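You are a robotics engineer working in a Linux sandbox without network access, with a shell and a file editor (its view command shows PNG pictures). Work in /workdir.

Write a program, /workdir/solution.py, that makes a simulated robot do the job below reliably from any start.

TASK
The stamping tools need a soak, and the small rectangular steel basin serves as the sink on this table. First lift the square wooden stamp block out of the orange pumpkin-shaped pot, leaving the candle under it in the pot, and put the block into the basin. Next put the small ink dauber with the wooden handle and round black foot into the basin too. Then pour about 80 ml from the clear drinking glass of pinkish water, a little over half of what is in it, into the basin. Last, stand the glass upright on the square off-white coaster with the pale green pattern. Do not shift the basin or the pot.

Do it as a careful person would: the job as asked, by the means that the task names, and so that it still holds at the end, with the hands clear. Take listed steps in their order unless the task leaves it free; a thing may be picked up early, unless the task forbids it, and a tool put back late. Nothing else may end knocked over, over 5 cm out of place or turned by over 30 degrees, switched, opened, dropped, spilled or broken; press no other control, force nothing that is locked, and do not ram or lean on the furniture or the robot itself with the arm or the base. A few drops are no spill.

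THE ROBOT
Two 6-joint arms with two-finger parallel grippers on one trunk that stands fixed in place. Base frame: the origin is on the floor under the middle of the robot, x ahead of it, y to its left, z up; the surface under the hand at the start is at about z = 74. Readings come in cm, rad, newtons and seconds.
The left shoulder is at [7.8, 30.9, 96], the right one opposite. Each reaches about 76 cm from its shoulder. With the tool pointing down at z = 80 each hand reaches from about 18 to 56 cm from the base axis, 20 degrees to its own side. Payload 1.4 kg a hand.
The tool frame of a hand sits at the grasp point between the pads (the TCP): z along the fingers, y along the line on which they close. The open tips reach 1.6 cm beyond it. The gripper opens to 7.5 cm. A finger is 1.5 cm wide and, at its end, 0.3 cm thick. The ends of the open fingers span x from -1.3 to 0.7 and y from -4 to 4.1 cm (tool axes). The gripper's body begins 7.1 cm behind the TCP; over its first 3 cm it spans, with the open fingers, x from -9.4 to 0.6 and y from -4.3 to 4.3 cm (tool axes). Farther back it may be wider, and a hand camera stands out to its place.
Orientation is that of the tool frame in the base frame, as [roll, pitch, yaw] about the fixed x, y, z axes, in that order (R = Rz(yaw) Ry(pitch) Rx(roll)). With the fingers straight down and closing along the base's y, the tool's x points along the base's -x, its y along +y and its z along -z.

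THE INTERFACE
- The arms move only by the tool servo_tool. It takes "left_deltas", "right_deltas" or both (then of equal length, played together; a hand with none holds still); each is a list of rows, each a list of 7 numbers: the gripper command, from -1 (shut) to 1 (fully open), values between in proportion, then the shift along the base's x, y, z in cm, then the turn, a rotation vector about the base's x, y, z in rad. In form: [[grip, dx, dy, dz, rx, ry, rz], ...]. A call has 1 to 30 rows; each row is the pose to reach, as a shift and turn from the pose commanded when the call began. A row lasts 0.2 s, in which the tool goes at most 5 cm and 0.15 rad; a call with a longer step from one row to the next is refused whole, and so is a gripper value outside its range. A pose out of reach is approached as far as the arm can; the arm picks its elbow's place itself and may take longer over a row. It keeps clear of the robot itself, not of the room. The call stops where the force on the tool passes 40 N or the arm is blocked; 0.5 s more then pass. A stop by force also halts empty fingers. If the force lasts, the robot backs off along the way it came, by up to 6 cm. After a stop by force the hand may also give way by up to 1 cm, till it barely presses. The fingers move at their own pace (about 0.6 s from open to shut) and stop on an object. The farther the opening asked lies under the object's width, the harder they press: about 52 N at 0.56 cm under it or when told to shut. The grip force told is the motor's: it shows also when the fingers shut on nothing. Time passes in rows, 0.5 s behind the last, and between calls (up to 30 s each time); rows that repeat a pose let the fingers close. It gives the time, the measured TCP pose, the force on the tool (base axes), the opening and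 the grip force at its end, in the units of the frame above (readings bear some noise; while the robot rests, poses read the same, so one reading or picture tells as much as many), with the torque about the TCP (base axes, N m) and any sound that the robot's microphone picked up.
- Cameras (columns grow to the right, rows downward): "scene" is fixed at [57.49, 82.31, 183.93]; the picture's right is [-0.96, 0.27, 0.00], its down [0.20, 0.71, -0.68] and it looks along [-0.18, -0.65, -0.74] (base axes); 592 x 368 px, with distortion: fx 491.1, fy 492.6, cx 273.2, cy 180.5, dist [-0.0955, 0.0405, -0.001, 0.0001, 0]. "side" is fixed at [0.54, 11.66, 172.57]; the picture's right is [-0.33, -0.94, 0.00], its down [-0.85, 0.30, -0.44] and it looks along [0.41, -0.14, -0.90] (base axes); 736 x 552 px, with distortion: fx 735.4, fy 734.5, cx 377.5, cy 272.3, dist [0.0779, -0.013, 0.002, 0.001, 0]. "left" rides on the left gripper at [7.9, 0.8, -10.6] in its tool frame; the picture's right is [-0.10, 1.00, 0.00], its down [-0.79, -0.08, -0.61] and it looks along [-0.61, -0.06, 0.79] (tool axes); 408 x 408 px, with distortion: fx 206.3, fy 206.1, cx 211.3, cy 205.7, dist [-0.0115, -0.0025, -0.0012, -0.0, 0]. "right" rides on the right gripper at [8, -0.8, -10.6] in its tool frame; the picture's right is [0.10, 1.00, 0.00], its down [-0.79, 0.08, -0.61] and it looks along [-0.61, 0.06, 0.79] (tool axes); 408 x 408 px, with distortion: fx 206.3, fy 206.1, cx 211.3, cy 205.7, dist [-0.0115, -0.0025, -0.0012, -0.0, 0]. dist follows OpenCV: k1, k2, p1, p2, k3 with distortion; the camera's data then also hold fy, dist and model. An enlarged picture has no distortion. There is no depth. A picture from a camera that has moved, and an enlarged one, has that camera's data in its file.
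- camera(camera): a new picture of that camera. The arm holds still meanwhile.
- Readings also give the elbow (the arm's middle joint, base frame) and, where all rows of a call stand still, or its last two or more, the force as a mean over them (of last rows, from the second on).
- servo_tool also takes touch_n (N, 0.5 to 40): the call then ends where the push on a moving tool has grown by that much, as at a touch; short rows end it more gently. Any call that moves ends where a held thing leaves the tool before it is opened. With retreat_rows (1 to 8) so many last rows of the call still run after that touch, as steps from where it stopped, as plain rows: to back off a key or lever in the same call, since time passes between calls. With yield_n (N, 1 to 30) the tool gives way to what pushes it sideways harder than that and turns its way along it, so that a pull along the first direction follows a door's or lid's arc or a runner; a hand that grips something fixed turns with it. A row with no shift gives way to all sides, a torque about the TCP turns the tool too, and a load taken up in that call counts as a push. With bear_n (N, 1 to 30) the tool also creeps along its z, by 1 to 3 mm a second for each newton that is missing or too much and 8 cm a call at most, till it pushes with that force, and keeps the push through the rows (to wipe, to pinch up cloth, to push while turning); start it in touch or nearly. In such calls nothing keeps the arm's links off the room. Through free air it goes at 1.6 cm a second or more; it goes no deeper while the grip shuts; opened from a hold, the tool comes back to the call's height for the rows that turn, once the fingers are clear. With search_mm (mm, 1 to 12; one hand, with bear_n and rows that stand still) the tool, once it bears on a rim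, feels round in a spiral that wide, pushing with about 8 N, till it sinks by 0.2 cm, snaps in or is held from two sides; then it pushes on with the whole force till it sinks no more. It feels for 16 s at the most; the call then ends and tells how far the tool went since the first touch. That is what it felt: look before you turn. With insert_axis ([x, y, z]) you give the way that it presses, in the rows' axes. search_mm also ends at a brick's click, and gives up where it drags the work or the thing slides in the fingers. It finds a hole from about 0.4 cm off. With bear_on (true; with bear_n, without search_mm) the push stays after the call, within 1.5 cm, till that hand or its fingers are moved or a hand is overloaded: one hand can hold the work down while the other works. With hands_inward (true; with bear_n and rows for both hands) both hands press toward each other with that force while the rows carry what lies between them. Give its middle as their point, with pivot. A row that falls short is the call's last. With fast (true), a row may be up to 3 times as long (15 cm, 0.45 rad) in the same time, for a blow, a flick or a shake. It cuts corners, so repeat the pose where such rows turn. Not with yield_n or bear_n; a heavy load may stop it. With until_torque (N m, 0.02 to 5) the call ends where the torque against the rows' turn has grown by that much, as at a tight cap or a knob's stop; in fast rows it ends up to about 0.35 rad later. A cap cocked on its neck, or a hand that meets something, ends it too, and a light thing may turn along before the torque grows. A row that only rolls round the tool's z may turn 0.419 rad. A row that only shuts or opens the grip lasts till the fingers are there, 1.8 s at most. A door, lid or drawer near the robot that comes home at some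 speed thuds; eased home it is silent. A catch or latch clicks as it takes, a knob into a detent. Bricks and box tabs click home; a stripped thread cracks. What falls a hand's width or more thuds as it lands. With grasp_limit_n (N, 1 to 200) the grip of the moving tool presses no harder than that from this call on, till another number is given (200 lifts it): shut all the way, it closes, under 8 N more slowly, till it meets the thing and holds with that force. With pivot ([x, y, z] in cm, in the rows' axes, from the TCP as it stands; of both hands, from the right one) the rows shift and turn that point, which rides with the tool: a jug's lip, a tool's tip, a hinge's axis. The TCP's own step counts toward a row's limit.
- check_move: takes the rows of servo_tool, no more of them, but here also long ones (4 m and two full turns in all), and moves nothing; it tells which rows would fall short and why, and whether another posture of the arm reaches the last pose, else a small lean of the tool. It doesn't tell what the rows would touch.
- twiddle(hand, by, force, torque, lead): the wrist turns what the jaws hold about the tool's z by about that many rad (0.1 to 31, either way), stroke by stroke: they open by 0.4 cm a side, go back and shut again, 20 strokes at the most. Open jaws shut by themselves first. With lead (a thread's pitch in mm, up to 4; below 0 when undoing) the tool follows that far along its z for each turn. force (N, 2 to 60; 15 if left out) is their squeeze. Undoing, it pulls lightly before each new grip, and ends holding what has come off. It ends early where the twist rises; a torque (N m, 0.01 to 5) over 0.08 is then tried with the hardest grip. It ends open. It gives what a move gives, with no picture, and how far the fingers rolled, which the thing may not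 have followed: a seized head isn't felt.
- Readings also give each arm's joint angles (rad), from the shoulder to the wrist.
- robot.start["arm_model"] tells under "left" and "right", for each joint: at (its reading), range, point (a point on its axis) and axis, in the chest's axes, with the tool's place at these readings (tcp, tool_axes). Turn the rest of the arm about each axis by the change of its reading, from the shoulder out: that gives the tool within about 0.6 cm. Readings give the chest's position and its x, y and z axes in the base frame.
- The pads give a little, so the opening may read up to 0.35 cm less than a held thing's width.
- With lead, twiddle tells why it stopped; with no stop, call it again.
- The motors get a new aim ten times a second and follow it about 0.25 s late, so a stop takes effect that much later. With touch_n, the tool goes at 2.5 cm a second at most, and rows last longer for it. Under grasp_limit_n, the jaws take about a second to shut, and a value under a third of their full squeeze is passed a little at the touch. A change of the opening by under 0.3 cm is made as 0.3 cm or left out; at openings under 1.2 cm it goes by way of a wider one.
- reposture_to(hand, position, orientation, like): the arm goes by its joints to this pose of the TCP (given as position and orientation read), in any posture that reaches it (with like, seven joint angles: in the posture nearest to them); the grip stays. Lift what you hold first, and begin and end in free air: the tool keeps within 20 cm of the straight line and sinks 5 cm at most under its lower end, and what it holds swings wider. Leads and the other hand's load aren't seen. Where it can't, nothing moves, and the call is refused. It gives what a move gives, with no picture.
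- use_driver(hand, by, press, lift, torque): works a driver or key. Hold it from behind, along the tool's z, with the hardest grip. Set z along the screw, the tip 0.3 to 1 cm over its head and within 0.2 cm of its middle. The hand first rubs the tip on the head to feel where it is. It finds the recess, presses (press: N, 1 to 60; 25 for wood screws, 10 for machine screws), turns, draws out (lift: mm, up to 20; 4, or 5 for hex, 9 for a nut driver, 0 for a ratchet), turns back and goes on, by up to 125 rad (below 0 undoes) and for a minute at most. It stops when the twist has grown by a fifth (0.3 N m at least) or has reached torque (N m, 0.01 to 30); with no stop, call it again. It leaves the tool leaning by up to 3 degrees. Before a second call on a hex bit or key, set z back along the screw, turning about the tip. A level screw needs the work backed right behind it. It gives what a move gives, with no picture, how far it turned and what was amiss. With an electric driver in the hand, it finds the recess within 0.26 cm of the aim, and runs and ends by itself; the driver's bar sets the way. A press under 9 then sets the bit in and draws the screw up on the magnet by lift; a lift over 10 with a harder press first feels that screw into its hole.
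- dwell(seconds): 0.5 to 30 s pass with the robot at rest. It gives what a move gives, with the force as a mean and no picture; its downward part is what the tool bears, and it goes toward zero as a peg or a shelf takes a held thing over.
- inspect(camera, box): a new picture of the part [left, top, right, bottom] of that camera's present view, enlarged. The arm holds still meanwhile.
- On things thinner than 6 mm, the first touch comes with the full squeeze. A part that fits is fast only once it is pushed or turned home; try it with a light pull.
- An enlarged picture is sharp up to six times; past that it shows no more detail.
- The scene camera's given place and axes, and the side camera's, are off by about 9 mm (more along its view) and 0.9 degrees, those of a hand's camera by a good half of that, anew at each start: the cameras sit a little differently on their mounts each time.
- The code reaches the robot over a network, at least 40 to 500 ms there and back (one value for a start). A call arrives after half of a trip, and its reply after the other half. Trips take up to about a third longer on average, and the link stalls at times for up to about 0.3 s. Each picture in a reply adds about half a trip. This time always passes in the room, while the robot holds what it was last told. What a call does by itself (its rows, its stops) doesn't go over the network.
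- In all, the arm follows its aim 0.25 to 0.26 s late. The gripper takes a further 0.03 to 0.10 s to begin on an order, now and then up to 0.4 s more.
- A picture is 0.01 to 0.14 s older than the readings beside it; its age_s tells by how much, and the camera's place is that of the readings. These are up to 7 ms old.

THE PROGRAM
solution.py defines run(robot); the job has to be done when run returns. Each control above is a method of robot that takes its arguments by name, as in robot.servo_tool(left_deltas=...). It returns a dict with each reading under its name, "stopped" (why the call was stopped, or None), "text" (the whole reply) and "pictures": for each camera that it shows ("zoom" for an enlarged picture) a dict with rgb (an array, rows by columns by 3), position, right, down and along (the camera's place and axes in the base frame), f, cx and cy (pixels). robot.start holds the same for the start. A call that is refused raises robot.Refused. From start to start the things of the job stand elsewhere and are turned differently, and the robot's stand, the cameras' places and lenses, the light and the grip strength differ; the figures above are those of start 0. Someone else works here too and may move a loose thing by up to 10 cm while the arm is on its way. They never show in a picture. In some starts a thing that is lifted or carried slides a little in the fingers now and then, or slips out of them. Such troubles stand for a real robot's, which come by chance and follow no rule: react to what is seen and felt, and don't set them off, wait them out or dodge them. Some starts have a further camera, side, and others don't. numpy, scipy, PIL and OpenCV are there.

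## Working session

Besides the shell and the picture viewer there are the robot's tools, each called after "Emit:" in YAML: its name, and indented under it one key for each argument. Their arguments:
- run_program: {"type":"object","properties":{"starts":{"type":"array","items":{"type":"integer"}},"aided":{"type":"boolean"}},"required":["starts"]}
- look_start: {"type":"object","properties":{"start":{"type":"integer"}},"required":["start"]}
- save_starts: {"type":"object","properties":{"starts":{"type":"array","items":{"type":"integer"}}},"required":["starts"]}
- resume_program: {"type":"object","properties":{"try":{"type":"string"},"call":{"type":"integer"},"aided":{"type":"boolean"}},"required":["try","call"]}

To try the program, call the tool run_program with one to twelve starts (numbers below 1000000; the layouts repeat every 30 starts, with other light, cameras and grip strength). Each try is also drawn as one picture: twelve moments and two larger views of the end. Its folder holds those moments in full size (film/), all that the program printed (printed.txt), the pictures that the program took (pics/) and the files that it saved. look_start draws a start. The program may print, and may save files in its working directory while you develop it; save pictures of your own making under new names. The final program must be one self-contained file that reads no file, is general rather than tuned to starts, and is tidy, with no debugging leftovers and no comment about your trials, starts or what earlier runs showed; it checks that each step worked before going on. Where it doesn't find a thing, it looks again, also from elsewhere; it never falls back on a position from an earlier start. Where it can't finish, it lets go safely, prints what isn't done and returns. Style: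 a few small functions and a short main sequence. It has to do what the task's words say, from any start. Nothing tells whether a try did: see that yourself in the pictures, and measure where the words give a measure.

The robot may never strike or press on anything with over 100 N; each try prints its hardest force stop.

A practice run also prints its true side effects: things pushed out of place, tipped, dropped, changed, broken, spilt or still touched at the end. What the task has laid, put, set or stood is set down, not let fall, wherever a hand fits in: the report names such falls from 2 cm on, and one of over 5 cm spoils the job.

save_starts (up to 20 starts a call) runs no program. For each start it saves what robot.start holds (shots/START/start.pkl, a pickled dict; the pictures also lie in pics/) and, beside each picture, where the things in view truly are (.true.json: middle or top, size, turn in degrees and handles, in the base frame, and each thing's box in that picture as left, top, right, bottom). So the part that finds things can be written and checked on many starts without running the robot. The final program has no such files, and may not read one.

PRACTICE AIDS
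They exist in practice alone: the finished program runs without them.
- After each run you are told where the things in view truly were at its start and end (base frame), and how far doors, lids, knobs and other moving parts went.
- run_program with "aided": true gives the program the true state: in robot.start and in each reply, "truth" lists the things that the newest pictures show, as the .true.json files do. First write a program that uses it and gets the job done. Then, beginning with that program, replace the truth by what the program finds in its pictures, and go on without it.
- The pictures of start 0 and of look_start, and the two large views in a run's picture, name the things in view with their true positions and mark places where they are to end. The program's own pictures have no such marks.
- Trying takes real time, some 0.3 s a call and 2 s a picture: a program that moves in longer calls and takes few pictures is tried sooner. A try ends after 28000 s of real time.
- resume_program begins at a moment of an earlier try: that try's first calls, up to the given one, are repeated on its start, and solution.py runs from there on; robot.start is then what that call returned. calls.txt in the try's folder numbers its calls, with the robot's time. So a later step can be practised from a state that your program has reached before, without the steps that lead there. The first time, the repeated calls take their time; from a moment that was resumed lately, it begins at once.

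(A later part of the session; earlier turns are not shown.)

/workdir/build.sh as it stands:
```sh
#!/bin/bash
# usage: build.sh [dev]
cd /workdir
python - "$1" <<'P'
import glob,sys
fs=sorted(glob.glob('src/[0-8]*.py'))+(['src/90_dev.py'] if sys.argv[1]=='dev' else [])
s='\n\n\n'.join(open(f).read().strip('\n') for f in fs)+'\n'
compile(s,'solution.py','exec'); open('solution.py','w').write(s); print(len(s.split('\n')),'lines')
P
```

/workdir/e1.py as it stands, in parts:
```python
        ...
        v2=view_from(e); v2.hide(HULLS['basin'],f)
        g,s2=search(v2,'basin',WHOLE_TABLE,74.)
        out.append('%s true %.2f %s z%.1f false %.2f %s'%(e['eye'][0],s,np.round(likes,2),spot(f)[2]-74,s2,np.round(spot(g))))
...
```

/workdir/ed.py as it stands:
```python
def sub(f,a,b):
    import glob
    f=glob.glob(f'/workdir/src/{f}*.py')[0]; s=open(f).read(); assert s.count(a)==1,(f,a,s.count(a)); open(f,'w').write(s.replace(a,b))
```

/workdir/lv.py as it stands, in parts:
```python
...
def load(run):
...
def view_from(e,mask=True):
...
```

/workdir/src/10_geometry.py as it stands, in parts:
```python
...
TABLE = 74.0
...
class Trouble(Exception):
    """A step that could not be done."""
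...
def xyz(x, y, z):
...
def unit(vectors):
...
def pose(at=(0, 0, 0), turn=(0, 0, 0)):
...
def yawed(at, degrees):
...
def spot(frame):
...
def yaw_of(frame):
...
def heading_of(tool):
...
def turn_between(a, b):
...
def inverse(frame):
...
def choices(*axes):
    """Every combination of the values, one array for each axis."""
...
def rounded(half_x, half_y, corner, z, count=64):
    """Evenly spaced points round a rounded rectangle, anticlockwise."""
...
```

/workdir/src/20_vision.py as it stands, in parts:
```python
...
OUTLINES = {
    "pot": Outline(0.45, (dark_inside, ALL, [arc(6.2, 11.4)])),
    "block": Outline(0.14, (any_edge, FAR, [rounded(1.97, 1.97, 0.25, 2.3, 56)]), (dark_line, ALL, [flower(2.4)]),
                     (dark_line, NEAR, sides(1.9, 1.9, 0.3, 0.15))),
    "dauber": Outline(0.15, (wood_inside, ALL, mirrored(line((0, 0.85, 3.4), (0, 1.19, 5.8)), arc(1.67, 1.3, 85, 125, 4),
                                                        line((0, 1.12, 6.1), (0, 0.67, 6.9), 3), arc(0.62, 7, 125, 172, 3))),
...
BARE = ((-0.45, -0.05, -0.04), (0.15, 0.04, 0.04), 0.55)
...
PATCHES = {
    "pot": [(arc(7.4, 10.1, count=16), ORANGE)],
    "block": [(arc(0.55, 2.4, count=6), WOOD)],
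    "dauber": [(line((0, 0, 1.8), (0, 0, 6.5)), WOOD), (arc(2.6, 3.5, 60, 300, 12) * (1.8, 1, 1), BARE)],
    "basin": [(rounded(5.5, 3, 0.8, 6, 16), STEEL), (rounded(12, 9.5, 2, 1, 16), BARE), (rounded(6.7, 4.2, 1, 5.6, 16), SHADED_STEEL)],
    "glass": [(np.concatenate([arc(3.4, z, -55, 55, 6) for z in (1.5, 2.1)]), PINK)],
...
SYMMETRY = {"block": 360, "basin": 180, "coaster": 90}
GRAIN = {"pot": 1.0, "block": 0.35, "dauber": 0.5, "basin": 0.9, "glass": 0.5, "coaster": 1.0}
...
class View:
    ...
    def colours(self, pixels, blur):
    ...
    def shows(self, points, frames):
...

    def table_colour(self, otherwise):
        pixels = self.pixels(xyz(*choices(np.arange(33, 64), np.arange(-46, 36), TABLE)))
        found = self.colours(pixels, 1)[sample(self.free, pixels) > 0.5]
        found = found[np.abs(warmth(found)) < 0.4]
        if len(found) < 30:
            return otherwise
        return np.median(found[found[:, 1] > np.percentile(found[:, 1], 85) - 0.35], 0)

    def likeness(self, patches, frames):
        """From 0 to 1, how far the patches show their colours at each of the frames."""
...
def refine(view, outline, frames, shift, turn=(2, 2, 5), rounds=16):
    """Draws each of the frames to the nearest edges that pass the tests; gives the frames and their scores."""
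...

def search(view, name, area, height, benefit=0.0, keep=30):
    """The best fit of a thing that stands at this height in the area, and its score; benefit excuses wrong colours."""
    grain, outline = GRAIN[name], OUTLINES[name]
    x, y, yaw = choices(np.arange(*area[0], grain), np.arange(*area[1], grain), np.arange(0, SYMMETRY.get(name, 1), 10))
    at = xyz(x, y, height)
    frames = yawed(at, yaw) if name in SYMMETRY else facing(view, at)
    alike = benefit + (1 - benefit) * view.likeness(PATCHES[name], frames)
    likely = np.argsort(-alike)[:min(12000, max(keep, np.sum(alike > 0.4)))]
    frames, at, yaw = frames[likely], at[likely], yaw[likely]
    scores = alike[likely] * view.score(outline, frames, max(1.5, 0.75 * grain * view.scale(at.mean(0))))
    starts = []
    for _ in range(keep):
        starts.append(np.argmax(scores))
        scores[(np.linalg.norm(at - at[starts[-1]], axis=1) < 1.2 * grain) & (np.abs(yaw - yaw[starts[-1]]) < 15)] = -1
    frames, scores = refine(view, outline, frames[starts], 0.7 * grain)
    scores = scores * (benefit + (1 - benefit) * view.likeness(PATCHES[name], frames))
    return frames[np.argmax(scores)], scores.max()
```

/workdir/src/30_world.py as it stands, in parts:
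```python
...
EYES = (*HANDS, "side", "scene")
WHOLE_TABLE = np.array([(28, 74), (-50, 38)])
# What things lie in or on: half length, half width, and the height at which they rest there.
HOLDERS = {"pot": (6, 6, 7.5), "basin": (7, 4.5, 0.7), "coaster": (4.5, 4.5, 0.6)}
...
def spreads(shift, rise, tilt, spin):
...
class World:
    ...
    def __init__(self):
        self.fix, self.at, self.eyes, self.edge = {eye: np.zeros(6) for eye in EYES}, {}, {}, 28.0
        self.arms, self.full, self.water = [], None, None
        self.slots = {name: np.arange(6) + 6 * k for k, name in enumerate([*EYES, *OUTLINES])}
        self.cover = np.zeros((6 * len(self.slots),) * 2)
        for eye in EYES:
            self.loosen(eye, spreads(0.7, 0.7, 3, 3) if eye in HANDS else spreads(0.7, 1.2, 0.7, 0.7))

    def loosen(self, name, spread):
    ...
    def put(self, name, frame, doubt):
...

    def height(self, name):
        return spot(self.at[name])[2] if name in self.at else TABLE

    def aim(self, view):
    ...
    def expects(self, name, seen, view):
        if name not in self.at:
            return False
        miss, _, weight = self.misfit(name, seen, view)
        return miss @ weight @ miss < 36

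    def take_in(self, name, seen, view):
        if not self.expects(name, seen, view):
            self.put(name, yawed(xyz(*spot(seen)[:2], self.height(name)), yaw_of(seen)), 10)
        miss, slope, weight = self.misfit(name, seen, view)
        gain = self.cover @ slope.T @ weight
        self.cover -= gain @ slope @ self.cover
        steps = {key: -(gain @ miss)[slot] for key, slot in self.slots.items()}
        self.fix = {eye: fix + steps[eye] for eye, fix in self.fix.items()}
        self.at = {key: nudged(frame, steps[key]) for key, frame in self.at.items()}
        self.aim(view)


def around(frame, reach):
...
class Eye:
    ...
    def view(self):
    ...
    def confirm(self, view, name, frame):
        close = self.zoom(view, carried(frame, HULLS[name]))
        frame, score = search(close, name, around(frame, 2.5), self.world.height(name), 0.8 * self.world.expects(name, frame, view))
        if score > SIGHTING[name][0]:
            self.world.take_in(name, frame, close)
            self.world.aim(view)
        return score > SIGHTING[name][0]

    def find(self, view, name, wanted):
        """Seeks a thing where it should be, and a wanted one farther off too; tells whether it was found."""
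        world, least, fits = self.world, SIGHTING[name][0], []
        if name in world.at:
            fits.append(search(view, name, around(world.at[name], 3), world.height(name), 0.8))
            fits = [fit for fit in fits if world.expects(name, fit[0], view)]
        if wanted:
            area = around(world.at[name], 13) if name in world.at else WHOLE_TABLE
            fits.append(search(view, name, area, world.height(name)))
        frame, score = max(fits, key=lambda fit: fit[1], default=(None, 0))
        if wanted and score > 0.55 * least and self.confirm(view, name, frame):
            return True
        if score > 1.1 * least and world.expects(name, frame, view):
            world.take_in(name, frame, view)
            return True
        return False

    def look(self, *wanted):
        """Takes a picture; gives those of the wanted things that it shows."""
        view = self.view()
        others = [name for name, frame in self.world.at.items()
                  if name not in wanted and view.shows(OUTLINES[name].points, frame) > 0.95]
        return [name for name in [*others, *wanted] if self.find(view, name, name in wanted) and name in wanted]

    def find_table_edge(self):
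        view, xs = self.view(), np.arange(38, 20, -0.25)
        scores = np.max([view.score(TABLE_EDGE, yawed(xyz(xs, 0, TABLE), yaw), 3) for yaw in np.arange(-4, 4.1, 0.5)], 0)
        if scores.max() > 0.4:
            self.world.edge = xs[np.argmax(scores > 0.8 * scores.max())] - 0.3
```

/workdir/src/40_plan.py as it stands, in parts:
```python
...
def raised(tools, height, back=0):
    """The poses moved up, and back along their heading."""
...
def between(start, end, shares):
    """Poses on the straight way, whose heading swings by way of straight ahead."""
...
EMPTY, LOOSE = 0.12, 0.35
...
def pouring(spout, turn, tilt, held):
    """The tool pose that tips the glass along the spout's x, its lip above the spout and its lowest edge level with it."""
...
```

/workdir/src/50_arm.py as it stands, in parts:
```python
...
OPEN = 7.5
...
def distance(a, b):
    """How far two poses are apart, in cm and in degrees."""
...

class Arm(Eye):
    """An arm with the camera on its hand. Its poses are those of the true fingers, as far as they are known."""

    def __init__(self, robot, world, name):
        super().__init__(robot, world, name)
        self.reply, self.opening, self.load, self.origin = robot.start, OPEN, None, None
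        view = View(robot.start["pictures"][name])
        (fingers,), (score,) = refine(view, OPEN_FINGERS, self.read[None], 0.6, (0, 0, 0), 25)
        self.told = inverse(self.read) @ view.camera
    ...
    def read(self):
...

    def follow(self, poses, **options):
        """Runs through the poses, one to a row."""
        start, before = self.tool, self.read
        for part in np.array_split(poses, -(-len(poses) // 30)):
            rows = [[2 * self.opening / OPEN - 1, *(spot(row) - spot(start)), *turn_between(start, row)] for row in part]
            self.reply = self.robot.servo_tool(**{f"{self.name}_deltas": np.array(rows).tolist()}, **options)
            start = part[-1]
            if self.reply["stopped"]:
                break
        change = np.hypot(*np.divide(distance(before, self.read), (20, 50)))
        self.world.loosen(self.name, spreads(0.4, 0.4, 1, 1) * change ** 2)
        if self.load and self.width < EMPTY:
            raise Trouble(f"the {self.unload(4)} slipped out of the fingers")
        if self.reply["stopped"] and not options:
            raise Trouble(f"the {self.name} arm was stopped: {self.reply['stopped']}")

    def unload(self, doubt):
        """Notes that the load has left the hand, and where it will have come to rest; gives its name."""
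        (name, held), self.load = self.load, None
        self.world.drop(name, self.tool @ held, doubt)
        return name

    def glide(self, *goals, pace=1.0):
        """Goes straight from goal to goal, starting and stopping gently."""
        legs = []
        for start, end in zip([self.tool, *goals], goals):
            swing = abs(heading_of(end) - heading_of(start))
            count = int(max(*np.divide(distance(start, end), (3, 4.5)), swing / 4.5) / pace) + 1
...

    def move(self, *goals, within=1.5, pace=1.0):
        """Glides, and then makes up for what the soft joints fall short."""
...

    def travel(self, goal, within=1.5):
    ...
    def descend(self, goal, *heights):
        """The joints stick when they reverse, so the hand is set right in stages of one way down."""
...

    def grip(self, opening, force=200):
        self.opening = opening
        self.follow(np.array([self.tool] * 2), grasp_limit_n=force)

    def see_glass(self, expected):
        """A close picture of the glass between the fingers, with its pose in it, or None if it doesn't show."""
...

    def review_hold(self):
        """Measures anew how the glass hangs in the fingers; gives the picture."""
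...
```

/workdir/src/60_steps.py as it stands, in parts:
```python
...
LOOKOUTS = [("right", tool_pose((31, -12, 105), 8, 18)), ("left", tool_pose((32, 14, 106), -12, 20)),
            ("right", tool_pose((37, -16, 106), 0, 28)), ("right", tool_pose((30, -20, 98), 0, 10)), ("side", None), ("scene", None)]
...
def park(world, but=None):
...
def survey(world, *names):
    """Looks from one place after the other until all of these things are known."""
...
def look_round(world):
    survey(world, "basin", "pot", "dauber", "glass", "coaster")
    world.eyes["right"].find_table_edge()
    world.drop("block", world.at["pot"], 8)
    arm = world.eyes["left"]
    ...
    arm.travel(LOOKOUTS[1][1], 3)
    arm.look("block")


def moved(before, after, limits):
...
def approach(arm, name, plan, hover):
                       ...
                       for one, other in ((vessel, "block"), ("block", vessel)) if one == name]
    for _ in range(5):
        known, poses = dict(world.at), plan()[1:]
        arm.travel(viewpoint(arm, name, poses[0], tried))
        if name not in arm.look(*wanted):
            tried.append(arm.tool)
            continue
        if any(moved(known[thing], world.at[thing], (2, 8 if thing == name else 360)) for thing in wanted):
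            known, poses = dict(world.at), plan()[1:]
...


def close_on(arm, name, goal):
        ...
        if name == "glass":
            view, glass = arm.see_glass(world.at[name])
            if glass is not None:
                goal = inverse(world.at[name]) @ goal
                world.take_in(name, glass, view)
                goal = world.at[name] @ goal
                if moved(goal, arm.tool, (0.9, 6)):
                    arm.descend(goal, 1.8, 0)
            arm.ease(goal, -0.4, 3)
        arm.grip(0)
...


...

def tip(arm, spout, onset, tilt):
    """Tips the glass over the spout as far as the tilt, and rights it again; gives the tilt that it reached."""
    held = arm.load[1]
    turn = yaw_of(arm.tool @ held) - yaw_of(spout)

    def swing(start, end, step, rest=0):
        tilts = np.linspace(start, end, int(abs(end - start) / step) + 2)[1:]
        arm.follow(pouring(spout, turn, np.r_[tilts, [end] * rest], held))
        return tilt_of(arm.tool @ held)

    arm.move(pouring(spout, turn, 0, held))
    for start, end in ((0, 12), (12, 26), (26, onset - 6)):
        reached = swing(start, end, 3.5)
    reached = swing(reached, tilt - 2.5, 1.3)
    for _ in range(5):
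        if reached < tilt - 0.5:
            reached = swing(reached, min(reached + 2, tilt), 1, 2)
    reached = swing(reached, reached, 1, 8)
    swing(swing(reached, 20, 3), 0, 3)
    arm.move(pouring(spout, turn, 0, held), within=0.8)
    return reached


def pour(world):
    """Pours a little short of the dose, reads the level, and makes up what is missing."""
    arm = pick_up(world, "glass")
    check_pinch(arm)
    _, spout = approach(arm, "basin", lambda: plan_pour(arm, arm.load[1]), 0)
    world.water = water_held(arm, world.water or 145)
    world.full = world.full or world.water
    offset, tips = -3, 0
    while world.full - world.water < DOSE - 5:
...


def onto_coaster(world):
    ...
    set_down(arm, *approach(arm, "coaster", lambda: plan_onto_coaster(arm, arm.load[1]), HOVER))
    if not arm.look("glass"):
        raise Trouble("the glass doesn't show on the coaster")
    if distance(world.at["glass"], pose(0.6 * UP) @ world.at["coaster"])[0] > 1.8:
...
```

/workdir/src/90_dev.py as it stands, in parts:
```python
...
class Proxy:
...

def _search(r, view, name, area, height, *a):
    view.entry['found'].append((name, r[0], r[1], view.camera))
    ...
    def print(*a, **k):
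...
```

```bash
cd /workdir && python - <<'P'
from ed import sub
sub('20','(rounded(12, 9.5, 2, 1, 16), BARE)','(rounded(11, 8.5, 4.7, 3, 24), (*BARE[:2], 0.72))')
sub('30','''WHOLE_TABLE = np.array([(28, 74), (-50, 38)])
''','')
sub('30','''        self.arms, self.full, self.water = [], None, None
''','''        self.arms, self.full, self.water = [], None, None
        self.clear = np.array([(26.0, 72), (-46, 36)])
''')
sub('30','miss @ weight @ miss < 36','miss @ weight @ miss < 20')
sub('30','''            area = around(world.at[name], 13) if name in world.at else WHOLE_TABLE
            fits.append(search(view, name, area, world.height(name)))
''','''            area = around(world.at[name], 13) if name in world.at else world.clear
            fits.append(search(view, name, np.clip(area, *world.clear.T[..., None]), world.height(name)))
''')
sub('30','''        others = [name for name, frame in self.world.at.items()
                  if name not in wanted and view.shows(OUTLINES[name].points, frame) > 0.95]
''','''        others = [name for name, frame in self.world.at.items() if name not in wanted and view.overlooks(name, frame)]
''')
sub('20','''    def table_colour(''','''    def overlooks(self, name, frame):
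        """Whether the whole of a thing is in view there, and from above."""
        outline = OUTLINES[name]
        return self.shows(outline.points, frame) > 0.95 and unit(spot(inverse(frame) @ self.camera) - outline.middle)[2] > 0.4

    def table_colour(''')
sub('30','''    def find_table_edge(self):
''','''    def find_table_edge(self):
        """The shelves, and the end of the table's clear part, lie at known distances behind its front edge."""
''')
sub('30','''            self.world.edge = xs[np.argmax(scores > 0.8 * scores.max())] - 0.3
''','''            self.world.edge = xs[np.argmax(scores > 0.8 * scores.max())] - 0.3
            self.world.clear[0] = self.world.edge + np.array([0, 37])
''')
sub('60','''    survey(world, "basin", "pot", "dauber", "glass", "coaster")
    world.eyes["right"].find_table_edge()
''','''    arm = world.eyes["right"]
    park(world, arm)
    arm.travel(LOOKOUTS[0][1], 3)
    arm.find_table_edge()
    survey(world, "pot", "basin", "dauber", "glass", "coaster")
''')
s=open('src/50_arm.py').read()
a=s.index('    def follow('); b=s.index('    def unload(')
s=s[:a]+'''    def follow(self, poses, patient=False, **options):
        """Runs through the poses, one to a row; a patient move takes no offence at joints that stick."""
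        start, before = self.tool, self.read
        poses = np.concatenate([leg(start, poses[0], 1.3), poses[1:]])
        for part in np.array_split(poses, -(-len(poses) // 30)):
            rows = [[2 * self.opening / OPEN - 1, *(spot(row) - spot(start)), *turn_between(start, row)] for row in part]
            self.reply = self.robot.servo_tool(**{f"{self.name}_deltas": np.array(rows).tolist()}, **options)
            start = part[-1]
            if stopped := self.reply["stopped"]:
                break
        change = np.hypot(*np.divide(distance(before, self.read), (20, 50)))
        self.world.loosen(self.name, spreads(0.4, 0.4, 1, 1) * change ** 2)
        if self.load and self.width < EMPTY:
            raise Trouble(f"the {self.unload(4)} slipped out of the fingers")
        if stopped and not (patient and "blocked" in stopped):
            raise Trouble(stopped)

'''+s[b:]
a=s.index('        legs = []'); b=s.index('    def move(')
s=s[:a]+'''        self.follow(np.concatenate([leg(start, end, pace) for start, end in zip([self.tool, *goals], goals)]))

'''+s[b:]
s=s.replace('''        """Goes straight from goal to goal, starting and stopping gently."""
''','')
s=s.replace('''class Arm(Eye):''','''def leg(start, end, pace):
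    """The rows of a straight way that starts and stops gently."""
    swing = abs(heading_of(end) - heading_of(start))
    count = int(max(*np.divide(distance(start, end), (3, 4.5)), swing / 4.5) / pace) + 1
    shares = np.arange(1, count + 1) / count
    return between(start, end, shares ** 2 * (3 - 2 * shares))


class Arm(Eye):''')
s=s.replace("self.follow(np.array([self.tool] * 2), grasp_limit_n=force)","self.follow(np.array([self.tool] * 2), patient=True)").replace("def grip(self, opening, force=200):","def grip(self, opening):").replace("def follow(self, poses, patient=False, **options):","def follow(self, poses, patient=False):").replace(".tolist()}, **options)",".tolist()})")
open('src/50_arm.py','w').write(s)
s=open('src/60_steps.py').read()
a=s.index('def tip('); b=s.index('def pour(')
s=s[:a]+'''def tip(arm, spout, onset, tilt):
    """Tips the glass over the spout as far as the tilt, and rights it again; gives the tilt that it reached."""
    held = arm.load[1]
    turn = yaw_of(arm.tool @ held) - yaw_of(spout)

    def reached():
        ahead, _, up = (inverse(spout) @ arm.tool @ held)[:3, 2]
        return np.degrees(np.arctan2(ahead, up))

    def swing(end, step, rest=0):
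        tilts = np.linspace(reached(), end, int(abs(end - reached()) / step) + 2)[1:]
        arm.follow(pouring(spout, turn, np.r_[tilts, [end] * rest], held), patient=True)

    arm.move(pouring(spout, turn, 0, held))
    try:
        for end in (12, 26, onset - 6):
            swing(end, 3.5)
        swing(tilt - 2.5, 1.3)
        for _ in range(8):
            if reached() < tilt - 0.5:
                swing(min(reached() + 2, tilt), 1, 2)
        swing(reached(), 1, 8)
        return reached()
    finally:
        if arm.load:
            swing(20, 3)
            swing(0, 3)
            arm.move(pouring(spout, turn, 0, held), within=0.8)


'''+s[b:]
open('src/60_steps.py','w').write(s)
P
sed -i 's/WHOLE_TABLE/np.array([(28,66),(-46,36)])/' e1.py; ./build.sh dev; grep -h "take basin" runs/01[34]_*/log.txt -H | awk '$5>20{print $1,$5}' | tr '\n' ' '; python e1.py | cut -c1-130
```

```text
1330 lines
runs/013_start2/log.txt: 136.9 runs/013_start2/log.txt: 211.0 runs/013_start2/log.txt: 113.7 runs/013_start2/log.txt: 141.1 runs/013_start2/log.txt: 107.7 runs/013_start2/log.txt: 110.2 runs/014_start16/log.txt: 59.1 runs/014_start16/log.txt: 22.3 012_start10 r true 0.46 [1. 1. 1.] z1.6 false 0.40 [50. -1. 76.] | l true 0.62 [1. 1. 1.] z-1.4 false 0.46 [ 52. -46.  75.]
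012_start11 r true 0.66 [1. 1. 1.] z-0.5 false 0.33 [ 61. -14.  74.] | l true 0.63 [1. 1. 1.] z0.1 false 0.31 [ 61. -46.  74.]
012_start12 r true 0.64 [1. 1. 1.] z0.0 false 0.28 [ 57. -43.  72.] | l true 0.63 [1. 1. 1.] z0.9 false 0.31 [ 61. -42.  74.]
012_start2 r true 0.67 [1.   0.99 1.  ] z0.1 false 0.40 [ 28. -16.  74.] | l true 0.73 [1. 1. 1.] z-2.1 false 0.32 [ 64. -40.  73.
012_start5 r true 0.81 [1. 1. 1.] z-2.6 false 0.50 [ 67. -32.  72.] | l true 0.61 [1. 1. 1.] z-0.9 false 0.21 [ 64. -11.  73.]
012_start7 r true 0.81 [1. 1. 1.] z-1.6 false 0.18 [ 64. -31.  73.] | l true 0.56 [1. 1. 1.] z-0.1 false 0.25 [ 66. -29.  73.]
012_start8 r true 0.71 [1.   0.98 1.  ] z0.5 false 0.19 [ 65. -31.  74.] | l true 0.39 [1. 1. 1.] z0.7 false 0.20 [ 56. -46.  74.]
012_start9 r true 0.65 [1. 1. 1.] z-0.2 false 0.29 [ 58. -43.  73.] | l true 0.77 [1. 1. 1.] z-1.8 false 0.44 [ 52. -46.  75.]
013_start10 r true 0.45 [1. 1. 1.] z1.6 false 0.44 [50. -1. 76.] | l true 0.61 [1. 1. 1.] z-1.6 false 0.45 [ 52. -46.  76.]
013_start12 r true 0.67 [1. 1. 1.] z0.1 false 0.27 [ 57. -43.  72.] | l true 0.61 [1. 1. 1.] z0.6 false 0.31 [ 62. -43.  74.]
013_start2 r true 0.67 [1. 1. 1.] z0.0 false 0.38 [28. -7. 74.] | l true 0.73 [1. 1. 1.] z-1.9 false 0.31 [ 63. -40.  73.]
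013_start5 r true 0.81 [1. 1. 1.] z-2.7 false 0.50 [ 67. -32.  72.] | l true 0.64 [1. 1. 1.] z-0.5 false 0.21 [ 64. -11.  73.]
014_start12 r true 0.66 [1. 1. 1.] z0.1 false 0.30 [ 56. -42.  73.] | l true 0.63 [1. 1. 1.] z0.8 false 0.30 [ 62. -42.  74.]
014_start14 r true 0.63 [1. 1. 1.] z1.4 false 0.33 [ 65. -46.  74.] | l true 0.66 [1.   0.97 1.  ] z1.2 false 0.28 [ 64. -25.  74.
014_start15 r true 0.68 [1. 1. 1.] z2.9 false 0.27 [ 66. -26.  73.] | l true 0.62 [1. 1. 1.] z-0.9 false 0.30 [ 53. -41.  74.]
014_start16 r true 0.62 [1. 1. 1.] z-0.3 false 0.39 [ 50. -47.  74.] | l true 0.70 [1. 1. 1.] z-0.7 false 0.26 [ 57. -40.  74.]
014_start17 r true 0.77 [1. 1. 1.] z0.7 false 0.16 [ 64. -16.  74.] | l true 0.46 [1. 1. 1.] z0.4 false 0.26 [63. -8. 75.]
014_start18 r true 0.58 [1. 1. 1.] z-1.2 false 0.35 [ 68. -12.  72.] | l true 0.66 [1.   0.81 1.  ] z-0.8 false 0.31 [ 28. -16.  7
```

```bash
cd /workdir && grep -e ' basin  ' -e 'take basin' -e '^== [ap]' runs/013_start2/log.txt | cut -c1-120 | head -40; grep -e ' basin  ' runs/013_start10/log.txt | head -4
```

```text
     3 r   basin   0.67 ( 62.3   0.2  74.0 y  80 t  2) true( 59.5   1.0  74.0 y -98 t  0)
     4 r Z basin   0.78 ( 61.8  -0.0  74.7 y  80 t  2) true( 59.5   1.0  74.0 y -98 t  0)
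== pick_up block cpu 6
== approach block cpu 7
     15 l   basin   0.50 ( 59.9   1.2  73.9 y  82 t  3) true( 59.5   1.0  74.0 y -98 t  0)
        take basin chi 1.5 miss [-0.77 -1.02  0.04]
== approach basin cpu 13
     29 l   basin   0.68 ( 59.8   1.2  74.3 y  81 t  2) true( 59.5   1.0  74.0 y -98 t  0)
     29 l   basin   0.64 ( 59.8   1.2  74.3 y  81 t  2) true( 59.5   1.0  74.0 y -98 t  0)
     30 l Z basin   0.57 ( 60.2   1.2  74.4 y  81 t  0) true( 59.5   1.0  74.0 y -98 t  0)
        take basin chi 2.6 miss [-0.54  0.93 -0.39]
     32 l   basin   0.52 ( 54.7   1.9  74.5 y  84 t  5) true( 59.5   1.0  74.0 y -98 t  0)
     32 l   basin   0.47 ( 54.5   2.0  74.4 y  81 t  2) true( 59.5   1.0  74.0 y -98 t  0)
     33 l   basin   0.50 ( 54.4   1.8  74.4 y  86 t  1) true( 59.5   1.0  74.0 y -98 t  0)
        take basin chi 136.9 miss [-0.33 -4.85 -0.39]
     35 l   basin   0.39 ( 56.3   1.5  73.8 y  84 t  1) true( 59.5   1.0  74.0 y -98 t  0)
     35 l   basin   0.58 ( 58.9   1.2  73.7 y  83 t  3) true( 59.5   1.0  74.0 y -98 t  0)
     36 l Z basin   0.63 ( 59.6   1.1  73.7 y  82 t  1) true( 59.5   1.0  74.0 y -98 t  0)
        take basin chi 211.0 miss [-0.19  5.14  0.35]
     38 l   basin   0.57 ( 55.3   1.8  74.1 y  83 t  3) true( 59.5   1.0  74.0 y -98 t  0)
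     38 l   basin   0.50 ( 55.2   1.9  74.1 y  82 t  4) true( 59.5   1.0  74.0 y -98 t  0)
     39 l   basin   0.59 ( 55.3   1.8  74.1 y  82 t  3) true( 59.5   1.0  74.0 y -98 t  0)
        take basin chi 113.7 miss [-0.06 -3.88  0.11]
     41 l   basin   0.68 ( 59.6   1.3  73.8 y  81 t  2) true( 59.5   1.0  74.0 y -98 t  0)
     41 l   basin   0.69 ( 59.6   1.3  73.8 y  81 t  2) true( 59.5   1.0  74.0 y -98 t  0)
     42 l Z basin   0.75 ( 59.8   1.2  73.8 y  82 t  2) true( 59.5   1.0  74.0 y -98 t  0)
        take basin chi 141.1 miss [-0.1   4.25  0.32]
     44 l   basin   0.64 ( 58.9   1.3  74.2 y  82 t  3) true( 59.5   1.0  74.0 y -98 t  0)
     44 l   basin   0.47 ( 55.5   1.7  74.2 y  82 t  3) true( 59.5   1.0  74.0 y -98 t  0)
     45 l Z basin   0.58 ( 55.5   1.7  74.2 y  82 t  3) true( 59.5   1.0  74.0 y -98 t  0)
        take basin chi 107.7 miss [ 0.18 -3.93 -0.08]
     47 l   basin   0.74 ( 59.3   1.4  74.0 y  82 t  1) true( 59.5   1.0  74.0 y -98 t  0)
     47 l   basin   0.75 ( 59.3   1.4  73.9 y  82 t  1) true( 59.5   1.0  74.0 y -98 t  0)
     48 l Z basin   0.66 ( 59.8   1.3  73.9 y  82 t  2) true( 59.5   1.0  74.0 y -98 t  0)
        take basin chi 110.2 miss [-0.17  4.01  0.22]
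     50 l   basin   0.67 ( 58.9   1.4  74.0 y  82 t  2) true( 59.5   1.0  74.0 y -98 t  0)
     50 l   basin   0.41 ( 55.7   1.8  74.0 y  82 t  3) true( 59.5   1.0  74.0 y -98 t  0)
     51 l Z basin   0.65 ( 58.9   1.3  74.0 y  81 t  3) true( 59.5   1.0  74.0 y -98 t  0)
        take basin chi 3.8 miss [ 0.07 -0.59  0.02]
     63 l   basin   0.69 ( 59.8   1.1  74.2 y  82 t  0) true( 59.5   1.0  74.0 y -98 t  0)
     3 r   basin   0.82 ( 48.2  -0.9  76.2 y  27 t  5) true( 45.5  -4.9  74.0 y-155 t  0)
     4 r Z basin   0.76 ( 48.2  -0.8  76.5 y  27 t  7) true( 45.5  -4.9  74.0 y-155 t  0)
     12 l   basin   0.61 ( 45.3  -4.1  72.4 y  23 t  2) true( 45.5  -4.9  74.0 y-155 t  0)
     29 l   basin   0.77 ( 45.9  -2.8  74.3 y  25 t  1) true( 45.5  -4.9  74.0 y-155 t  0)
```

```bash
cd /workdir && python lv.py v/a.png 013_2:32,33,38,44,45,51 && python - <<'P'
from lv import *
e=load('013_10')[0]; v=view_from(e); print(spot(v.camera))
P
```

```text
[ 20.33 -15.12 112.63]
```

View /workdir/v/a.png

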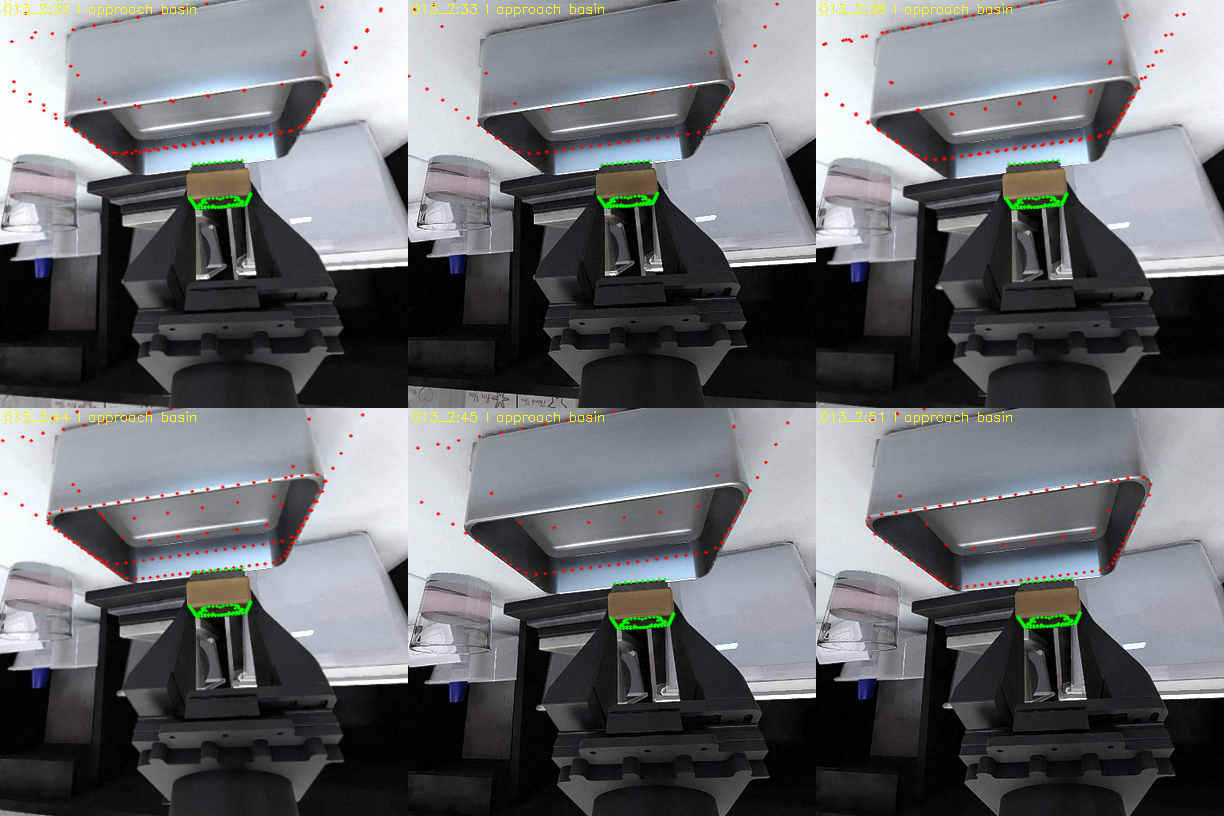

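```bash
cd /workdir && cat > e3.py <<'P'
from lv import *
for e in load('013_2'):
    if e['n'] in (32,38,44,50):
        v=view_from(e); E=e['at']['basin']
        f,s=refine(v,OUTLINES['basin'],E[None],0.63)
        print(e['n'],spot(E),spot(f[0]),s,[float(v.likeness([p],f)[0]) for p in PATCHES['basin']], v.shows(OUTLINES['basin'].points,f))
        g,s=search(v,'basin',around(E,3),74,0.8); print('   ',spot(g),s,[float(v.likeness([p],g)) for p in PATCHES['basin']], v.shows(OUTLINES['basin'].points,g))
P
python e3.py
```

```text
32 [59.2   1.06 74.  ] [59.53  1.29 74.22] [0.47] [1.0, 0.7469654679298401, 1.0] [0.88]
    [54.76  1.97 74.42] 0.5064734155684097 [1.0, 0.5341880321502686, 1.0] 0.75390625
38 [59.39  1.31 74.  ] [59.54  1.23 74.08] [0.49] [1.0, 0.8101851344108582, 1.0] [0.88]
    [55.32  1.8  74.07] 0.5140764910100908 [1.0, 0.5341880321502686, 1.0] 0.765625
44 [59.64  1.44 73.98] [59.59  1.19 74.22] [0.49] [1.0, 0.8547008633613586, 1.0] [0.87]
    [58.82  1.31 74.21] 0.6380069522947505 [1.0, 0.555555522441864, 1.0] 0.84659094
50 [59.67  1.41 73.98] [59.56  1.29 74.08] [0.49] [1.0, 0.5747126340866089, 1.0] [0.86]
    [58.88  1.39 74.02] 0.6663725007474285 [1.0, 0.555555522441864, 1.0] 0.84375
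```

```bash
cd /workdir && cat > e4.py <<'P'
from lv import *
res={}
for r in sorted(glob.glob('runs/01[34]_*')):
    if r.endswith('16'): continue
    L=pickle.load(open(r+'/log.pkl','rb'))
    wide=[e for e in L if e['picture']['f']<210]
    for a,b in zip(wide,wide[1:]+[None]):
        st=a['step'] or ''
        if st.startswith('approach') and (b is None or b['step']!=st):
            n=st.split()[1]
            if n not in a['at']: continue
            v=view_from(a); E=a['at'][n]; o=OUTLINES[n]
            g,s=search(v,n,around(E,3),spot(E)[2],0.8)
            res.setdefault(n+('+'+a['load'][0][0] if a['load'] else ''),[]).append('%.2f/v%.2f/e%.2f/d%.1f'%(s,v.shows(o.points,E),unit(spot(inverse(E)@v.camera)-o.middle)[2],distance(E,g)[0]))
for k,v in res.items(): print(k,' '.join(v))
P
python e4.py
```

```text
block 0.80/v1.00/e0.73/d0.2 0.75/v1.00/e0.78/d0.3 0.67/v1.00/e0.48/d0.2 0.83/v1.00/e0.68/d0.3 0.77/v1.00/e0.77/d0.4 0.76/v1.00/e0.75/d0.3 0.82/v1.00/e0.58/d0.4 0.74/v1.00/e0.60/d0.4 0.78/v1.00/e0.72/d0.2
basin+b 0.86/v0.85/e0.77/d0.2 0.78/v0.72/e0.79/d0.5 0.67/v0.86/e0.58/d0.8 0.64/v0.80/e0.70/d0.2 0.73/v0.70/e0.79/d0.5 0.73/v0.65/e0.70/d0.3 0.87/v0.78/e0.55/d0.4 0.72/v0.83/e0.63/d0.6 0.72/v0.65/e0.68/d0.5
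dauber 0.71/v1.00/e0.72/d0.3 0.88/v1.00/e0.78/d0.4 0.89/v1.00/e0.67/d0.2 0.78/v1.00/e0.63/d0.1 0.89/v1.00/e0.78/d0.4 0.90/v1.00/e0.62/d0.2 0.87/v1.00/e0.59/d0.1 0.82/v1.00/e0.59/d0.4 0.74/v1.00/e0.63/d0.2
basin+d 0.63/v0.56/e0.89/d1.6 0.82/v0.75/e0.72/d0.2 0.63/v0.82/e0.67/d0.2 0.66/v0.55/e0.80/d0.9 0.74/v0.71/e0.74/d0.2 0.69/v0.67/e0.74/d0.7 0.62/v0.58/e0.74/d0.6 0.63/v0.54/e0.78/d0.5 0.63/v0.83/e0.70/d0.3
glass 0.77/v0.95/e0.70/d0.7 0.67/v0.99/e0.55/d0.5 0.27/v0.91/e0.63/d0.8 0.14/v0.79/e0.37/d2.5 0.42/v1.00/e0.52/d0.5 0.67/v0.96/e0.54/d0.4 0.59/v1.00/e0.45/d0.2 0.37/v1.00/e0.51/d0.5 0.29/v0.84/e0.43/d0.2 0.18/v0.77/e0.37/d2.0 0.42/v1.00/e0.52/d0.3
basin+g 0.56/v0.54/e0.86/d1.2 0.54/v0.57/e0.86/d0.2 0.27/v0.47/e0.78/d0.2 0.35/v0.45/e0.81/d0.6 0.42/v0.45/e0.77/d1.8 0.56/v0.58/e0.78/d0.6 0.27/v0.27/e0.72/d1.0 0.29/v0.37/e0.77/d0.9 0.51/v0.57/e0.66/d0.9 0.39/v0.49/e0.73/d0.7 0.27/v0.36/e0.69/d0.4 0.28/v0.35/e0.72/d0.9 0.22/v0.23/e0.69/d1.9 0.36/v0.55/e0.75/d0.2
coaster+g 0.71/v0.65/e0.83/d1.1 0.75/v0.67/e0.85/d0.4 0.29/v0.22/e0.76/d1.0 0.49/v0.47/e0.76/d1.4 0.65/v0.57/e0.75/d0.6 0.51/v0.52/e0.74/d0.9 0.43/v0.37/e0.71/d1.0 0.28/v0.23/e0.68/d1.5 0.65/v0.66/e0.74/d0.5
```

```bash
cd /workdir && python - <<'P'
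from ed import sub
sub('20','''    def overlooks(self, name, frame):
        """Whether the whole of a thing is in view there, and from above."""
        outline = OUTLINES[name]
        return self.shows(outline.points, frame) > 0.95 and unit(spot(inverse(frame) @ self.camera) - outline.middle)[2] > 0.4
''','''    def overlooks(self, name, frame, share):
        """Whether that share of a thing is in view there, and from above."""
        outline = OUTLINES[name]
        return self.shows(outline.points, frame) > share and unit(spot(inverse(frame) @ self.camera) - outline.middle)[2] > 0.4
''')
sub('20','''def search(view, name, area, height, benefit=0.0, keep=30):
    """The best fit of a thing that stands at this height in the area, and its score; benefit excuses wrong colours."""
    grain, outline = GRAIN[name], OUTLINES[name]
    x, y, yaw = choices(np.arange(*area[0], grain), np.arange(*area[1], grain), np.arange(0, SYMMETRY.get(name, 1), 10))
    at = xyz(x, y, height)
''','''def search(view, name, area, guess, benefit=0.0, keep=30):
    """The best fit of a thing in the area, at the height of the guess, and its score; benefit excuses wrong colours."""
    grain, outline = GRAIN[name], OUTLINES[name]
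    x, y, yaw = choices(np.arange(*area[0], grain), np.arange(*area[1], grain), yaw_of(guess) + np.arange(0, SYMMETRY.get(name, 1), 10))
    at = xyz(x, y, spot(guess)[2])
''')
sub('30','''    def height(self, name):
        return spot(self.at[name])[2] if name in self.at else TABLE
''','''    def standing(self, name, seen):
        """A sighting set upright at the height where the thing stands."""
        return yawed(xyz(*spot(seen)[:2], spot(self.at[name])[2] if name in self.at else TABLE), yaw_of(seen))
''')
sub('30','self.put(name, yawed(xyz(*spot(seen)[:2], self.height(name)), yaw_of(seen)), 10)','self.put(name, self.standing(name, seen), 10)')
sub('30','''        frame, score = search(close, name, around(frame, 2.5), self.world.height(name), 0.8 * self.world.expects(name, frame, view))
''','''        benefit = 0.8 * self.world.expects(name, frame, view)
        frame, score = search(close, name, around(frame, 2.5), self.world.standing(name, frame), benefit)
''')
sub('30','around(world.at[name], 3), world.height(name), 0.8)','around(world.at[name], 3), world.at[name], 0.8)')
sub('30','np.clip(area, *world.clear.T[..., None]), world.height(name))','np.clip(area, *world.clear.T[..., None]), world.standing(name, pose()))')
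sub('30','view.overlooks(name, frame)]','view.overlooks(name, frame, 0.95)]')
sub('50','''    def review_hold(self):''','''    def verify(self, name):
        """Corrects the place of a thing from close by; false if it should show there but doesn't."""
        if name == "glass":
            view, glass = self.see_glass(self.world.at[name])
            if found := glass is not None and self.world.expects(name, glass, view):
                self.world.take_in(name, glass, view)
            return found
        view, frame = self.view(), self.world.at[name]
        return not view.overlooks(name, frame, 0.5) or self.find(view, name, False) or not view.overlooks(name, frame, 0.7)

    def review_hold(self):''')
sub('60','''    for _ in range(5):
        known, poses''','''    doubted = False
    for _ in range(5):
        known, poses''')
sub('60','''            known, poses = dict(world.at), plan()[1:]
        arm.travel(raised(world.at[name] @ inverse(known[name]) @ poses[0], hover), 1)
        arm.look(name)
        if not moved(known[name], world.at[name], (3, 12)):
            return world.at[name] @ inverse(known[name]) @ np.array(poses)
''','''            known, poses, doubted = dict(world.at), plan()[1:], False
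        arm.travel(raised(world.at[name] @ inverse(known[name]) @ poses[0], hover), 1)
        if arm.verify(name) or doubted:
            return world.at[name] @ inverse(known[name]) @ np.array(poses)
        doubted = True
''')
sub('60','''            view, glass = arm.see_glass(world.at[name])
            if glass is not None:
                goal = inverse(world.at[name]) @ goal
                world.take_in(name, glass, view)
                goal = world.at[name] @ goal
                if moved(goal, arm.tool, (0.9, 6)):
                    arm.descend(goal, 1.8, 0)
''','''            goal = inverse(world.at[name]) @ goal
            arm.verify(name)
            goal = world.at[name] @ goal
            if moved(goal, arm.tool, (0.9, 6)):
                arm.descend(goal, 1.8, 0)
''')
sub('60','''    arm.look("block")
    view = arm.view()''','''    if "basin" not in arm.look("basin", "block"):
        raise Trouble("the basin doesn't show")
    view = arm.view()''')
sub('60','''    if not arm.look("glass"):
''','''    if "glass" not in arm.look("glass", "coaster"):
''')
sub('90','def _search(r, view, name, area, height, *a):','def _search(r, view, name, area, guess, *a):')
P
./build.sh dev
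```

```text
1342 lines
```

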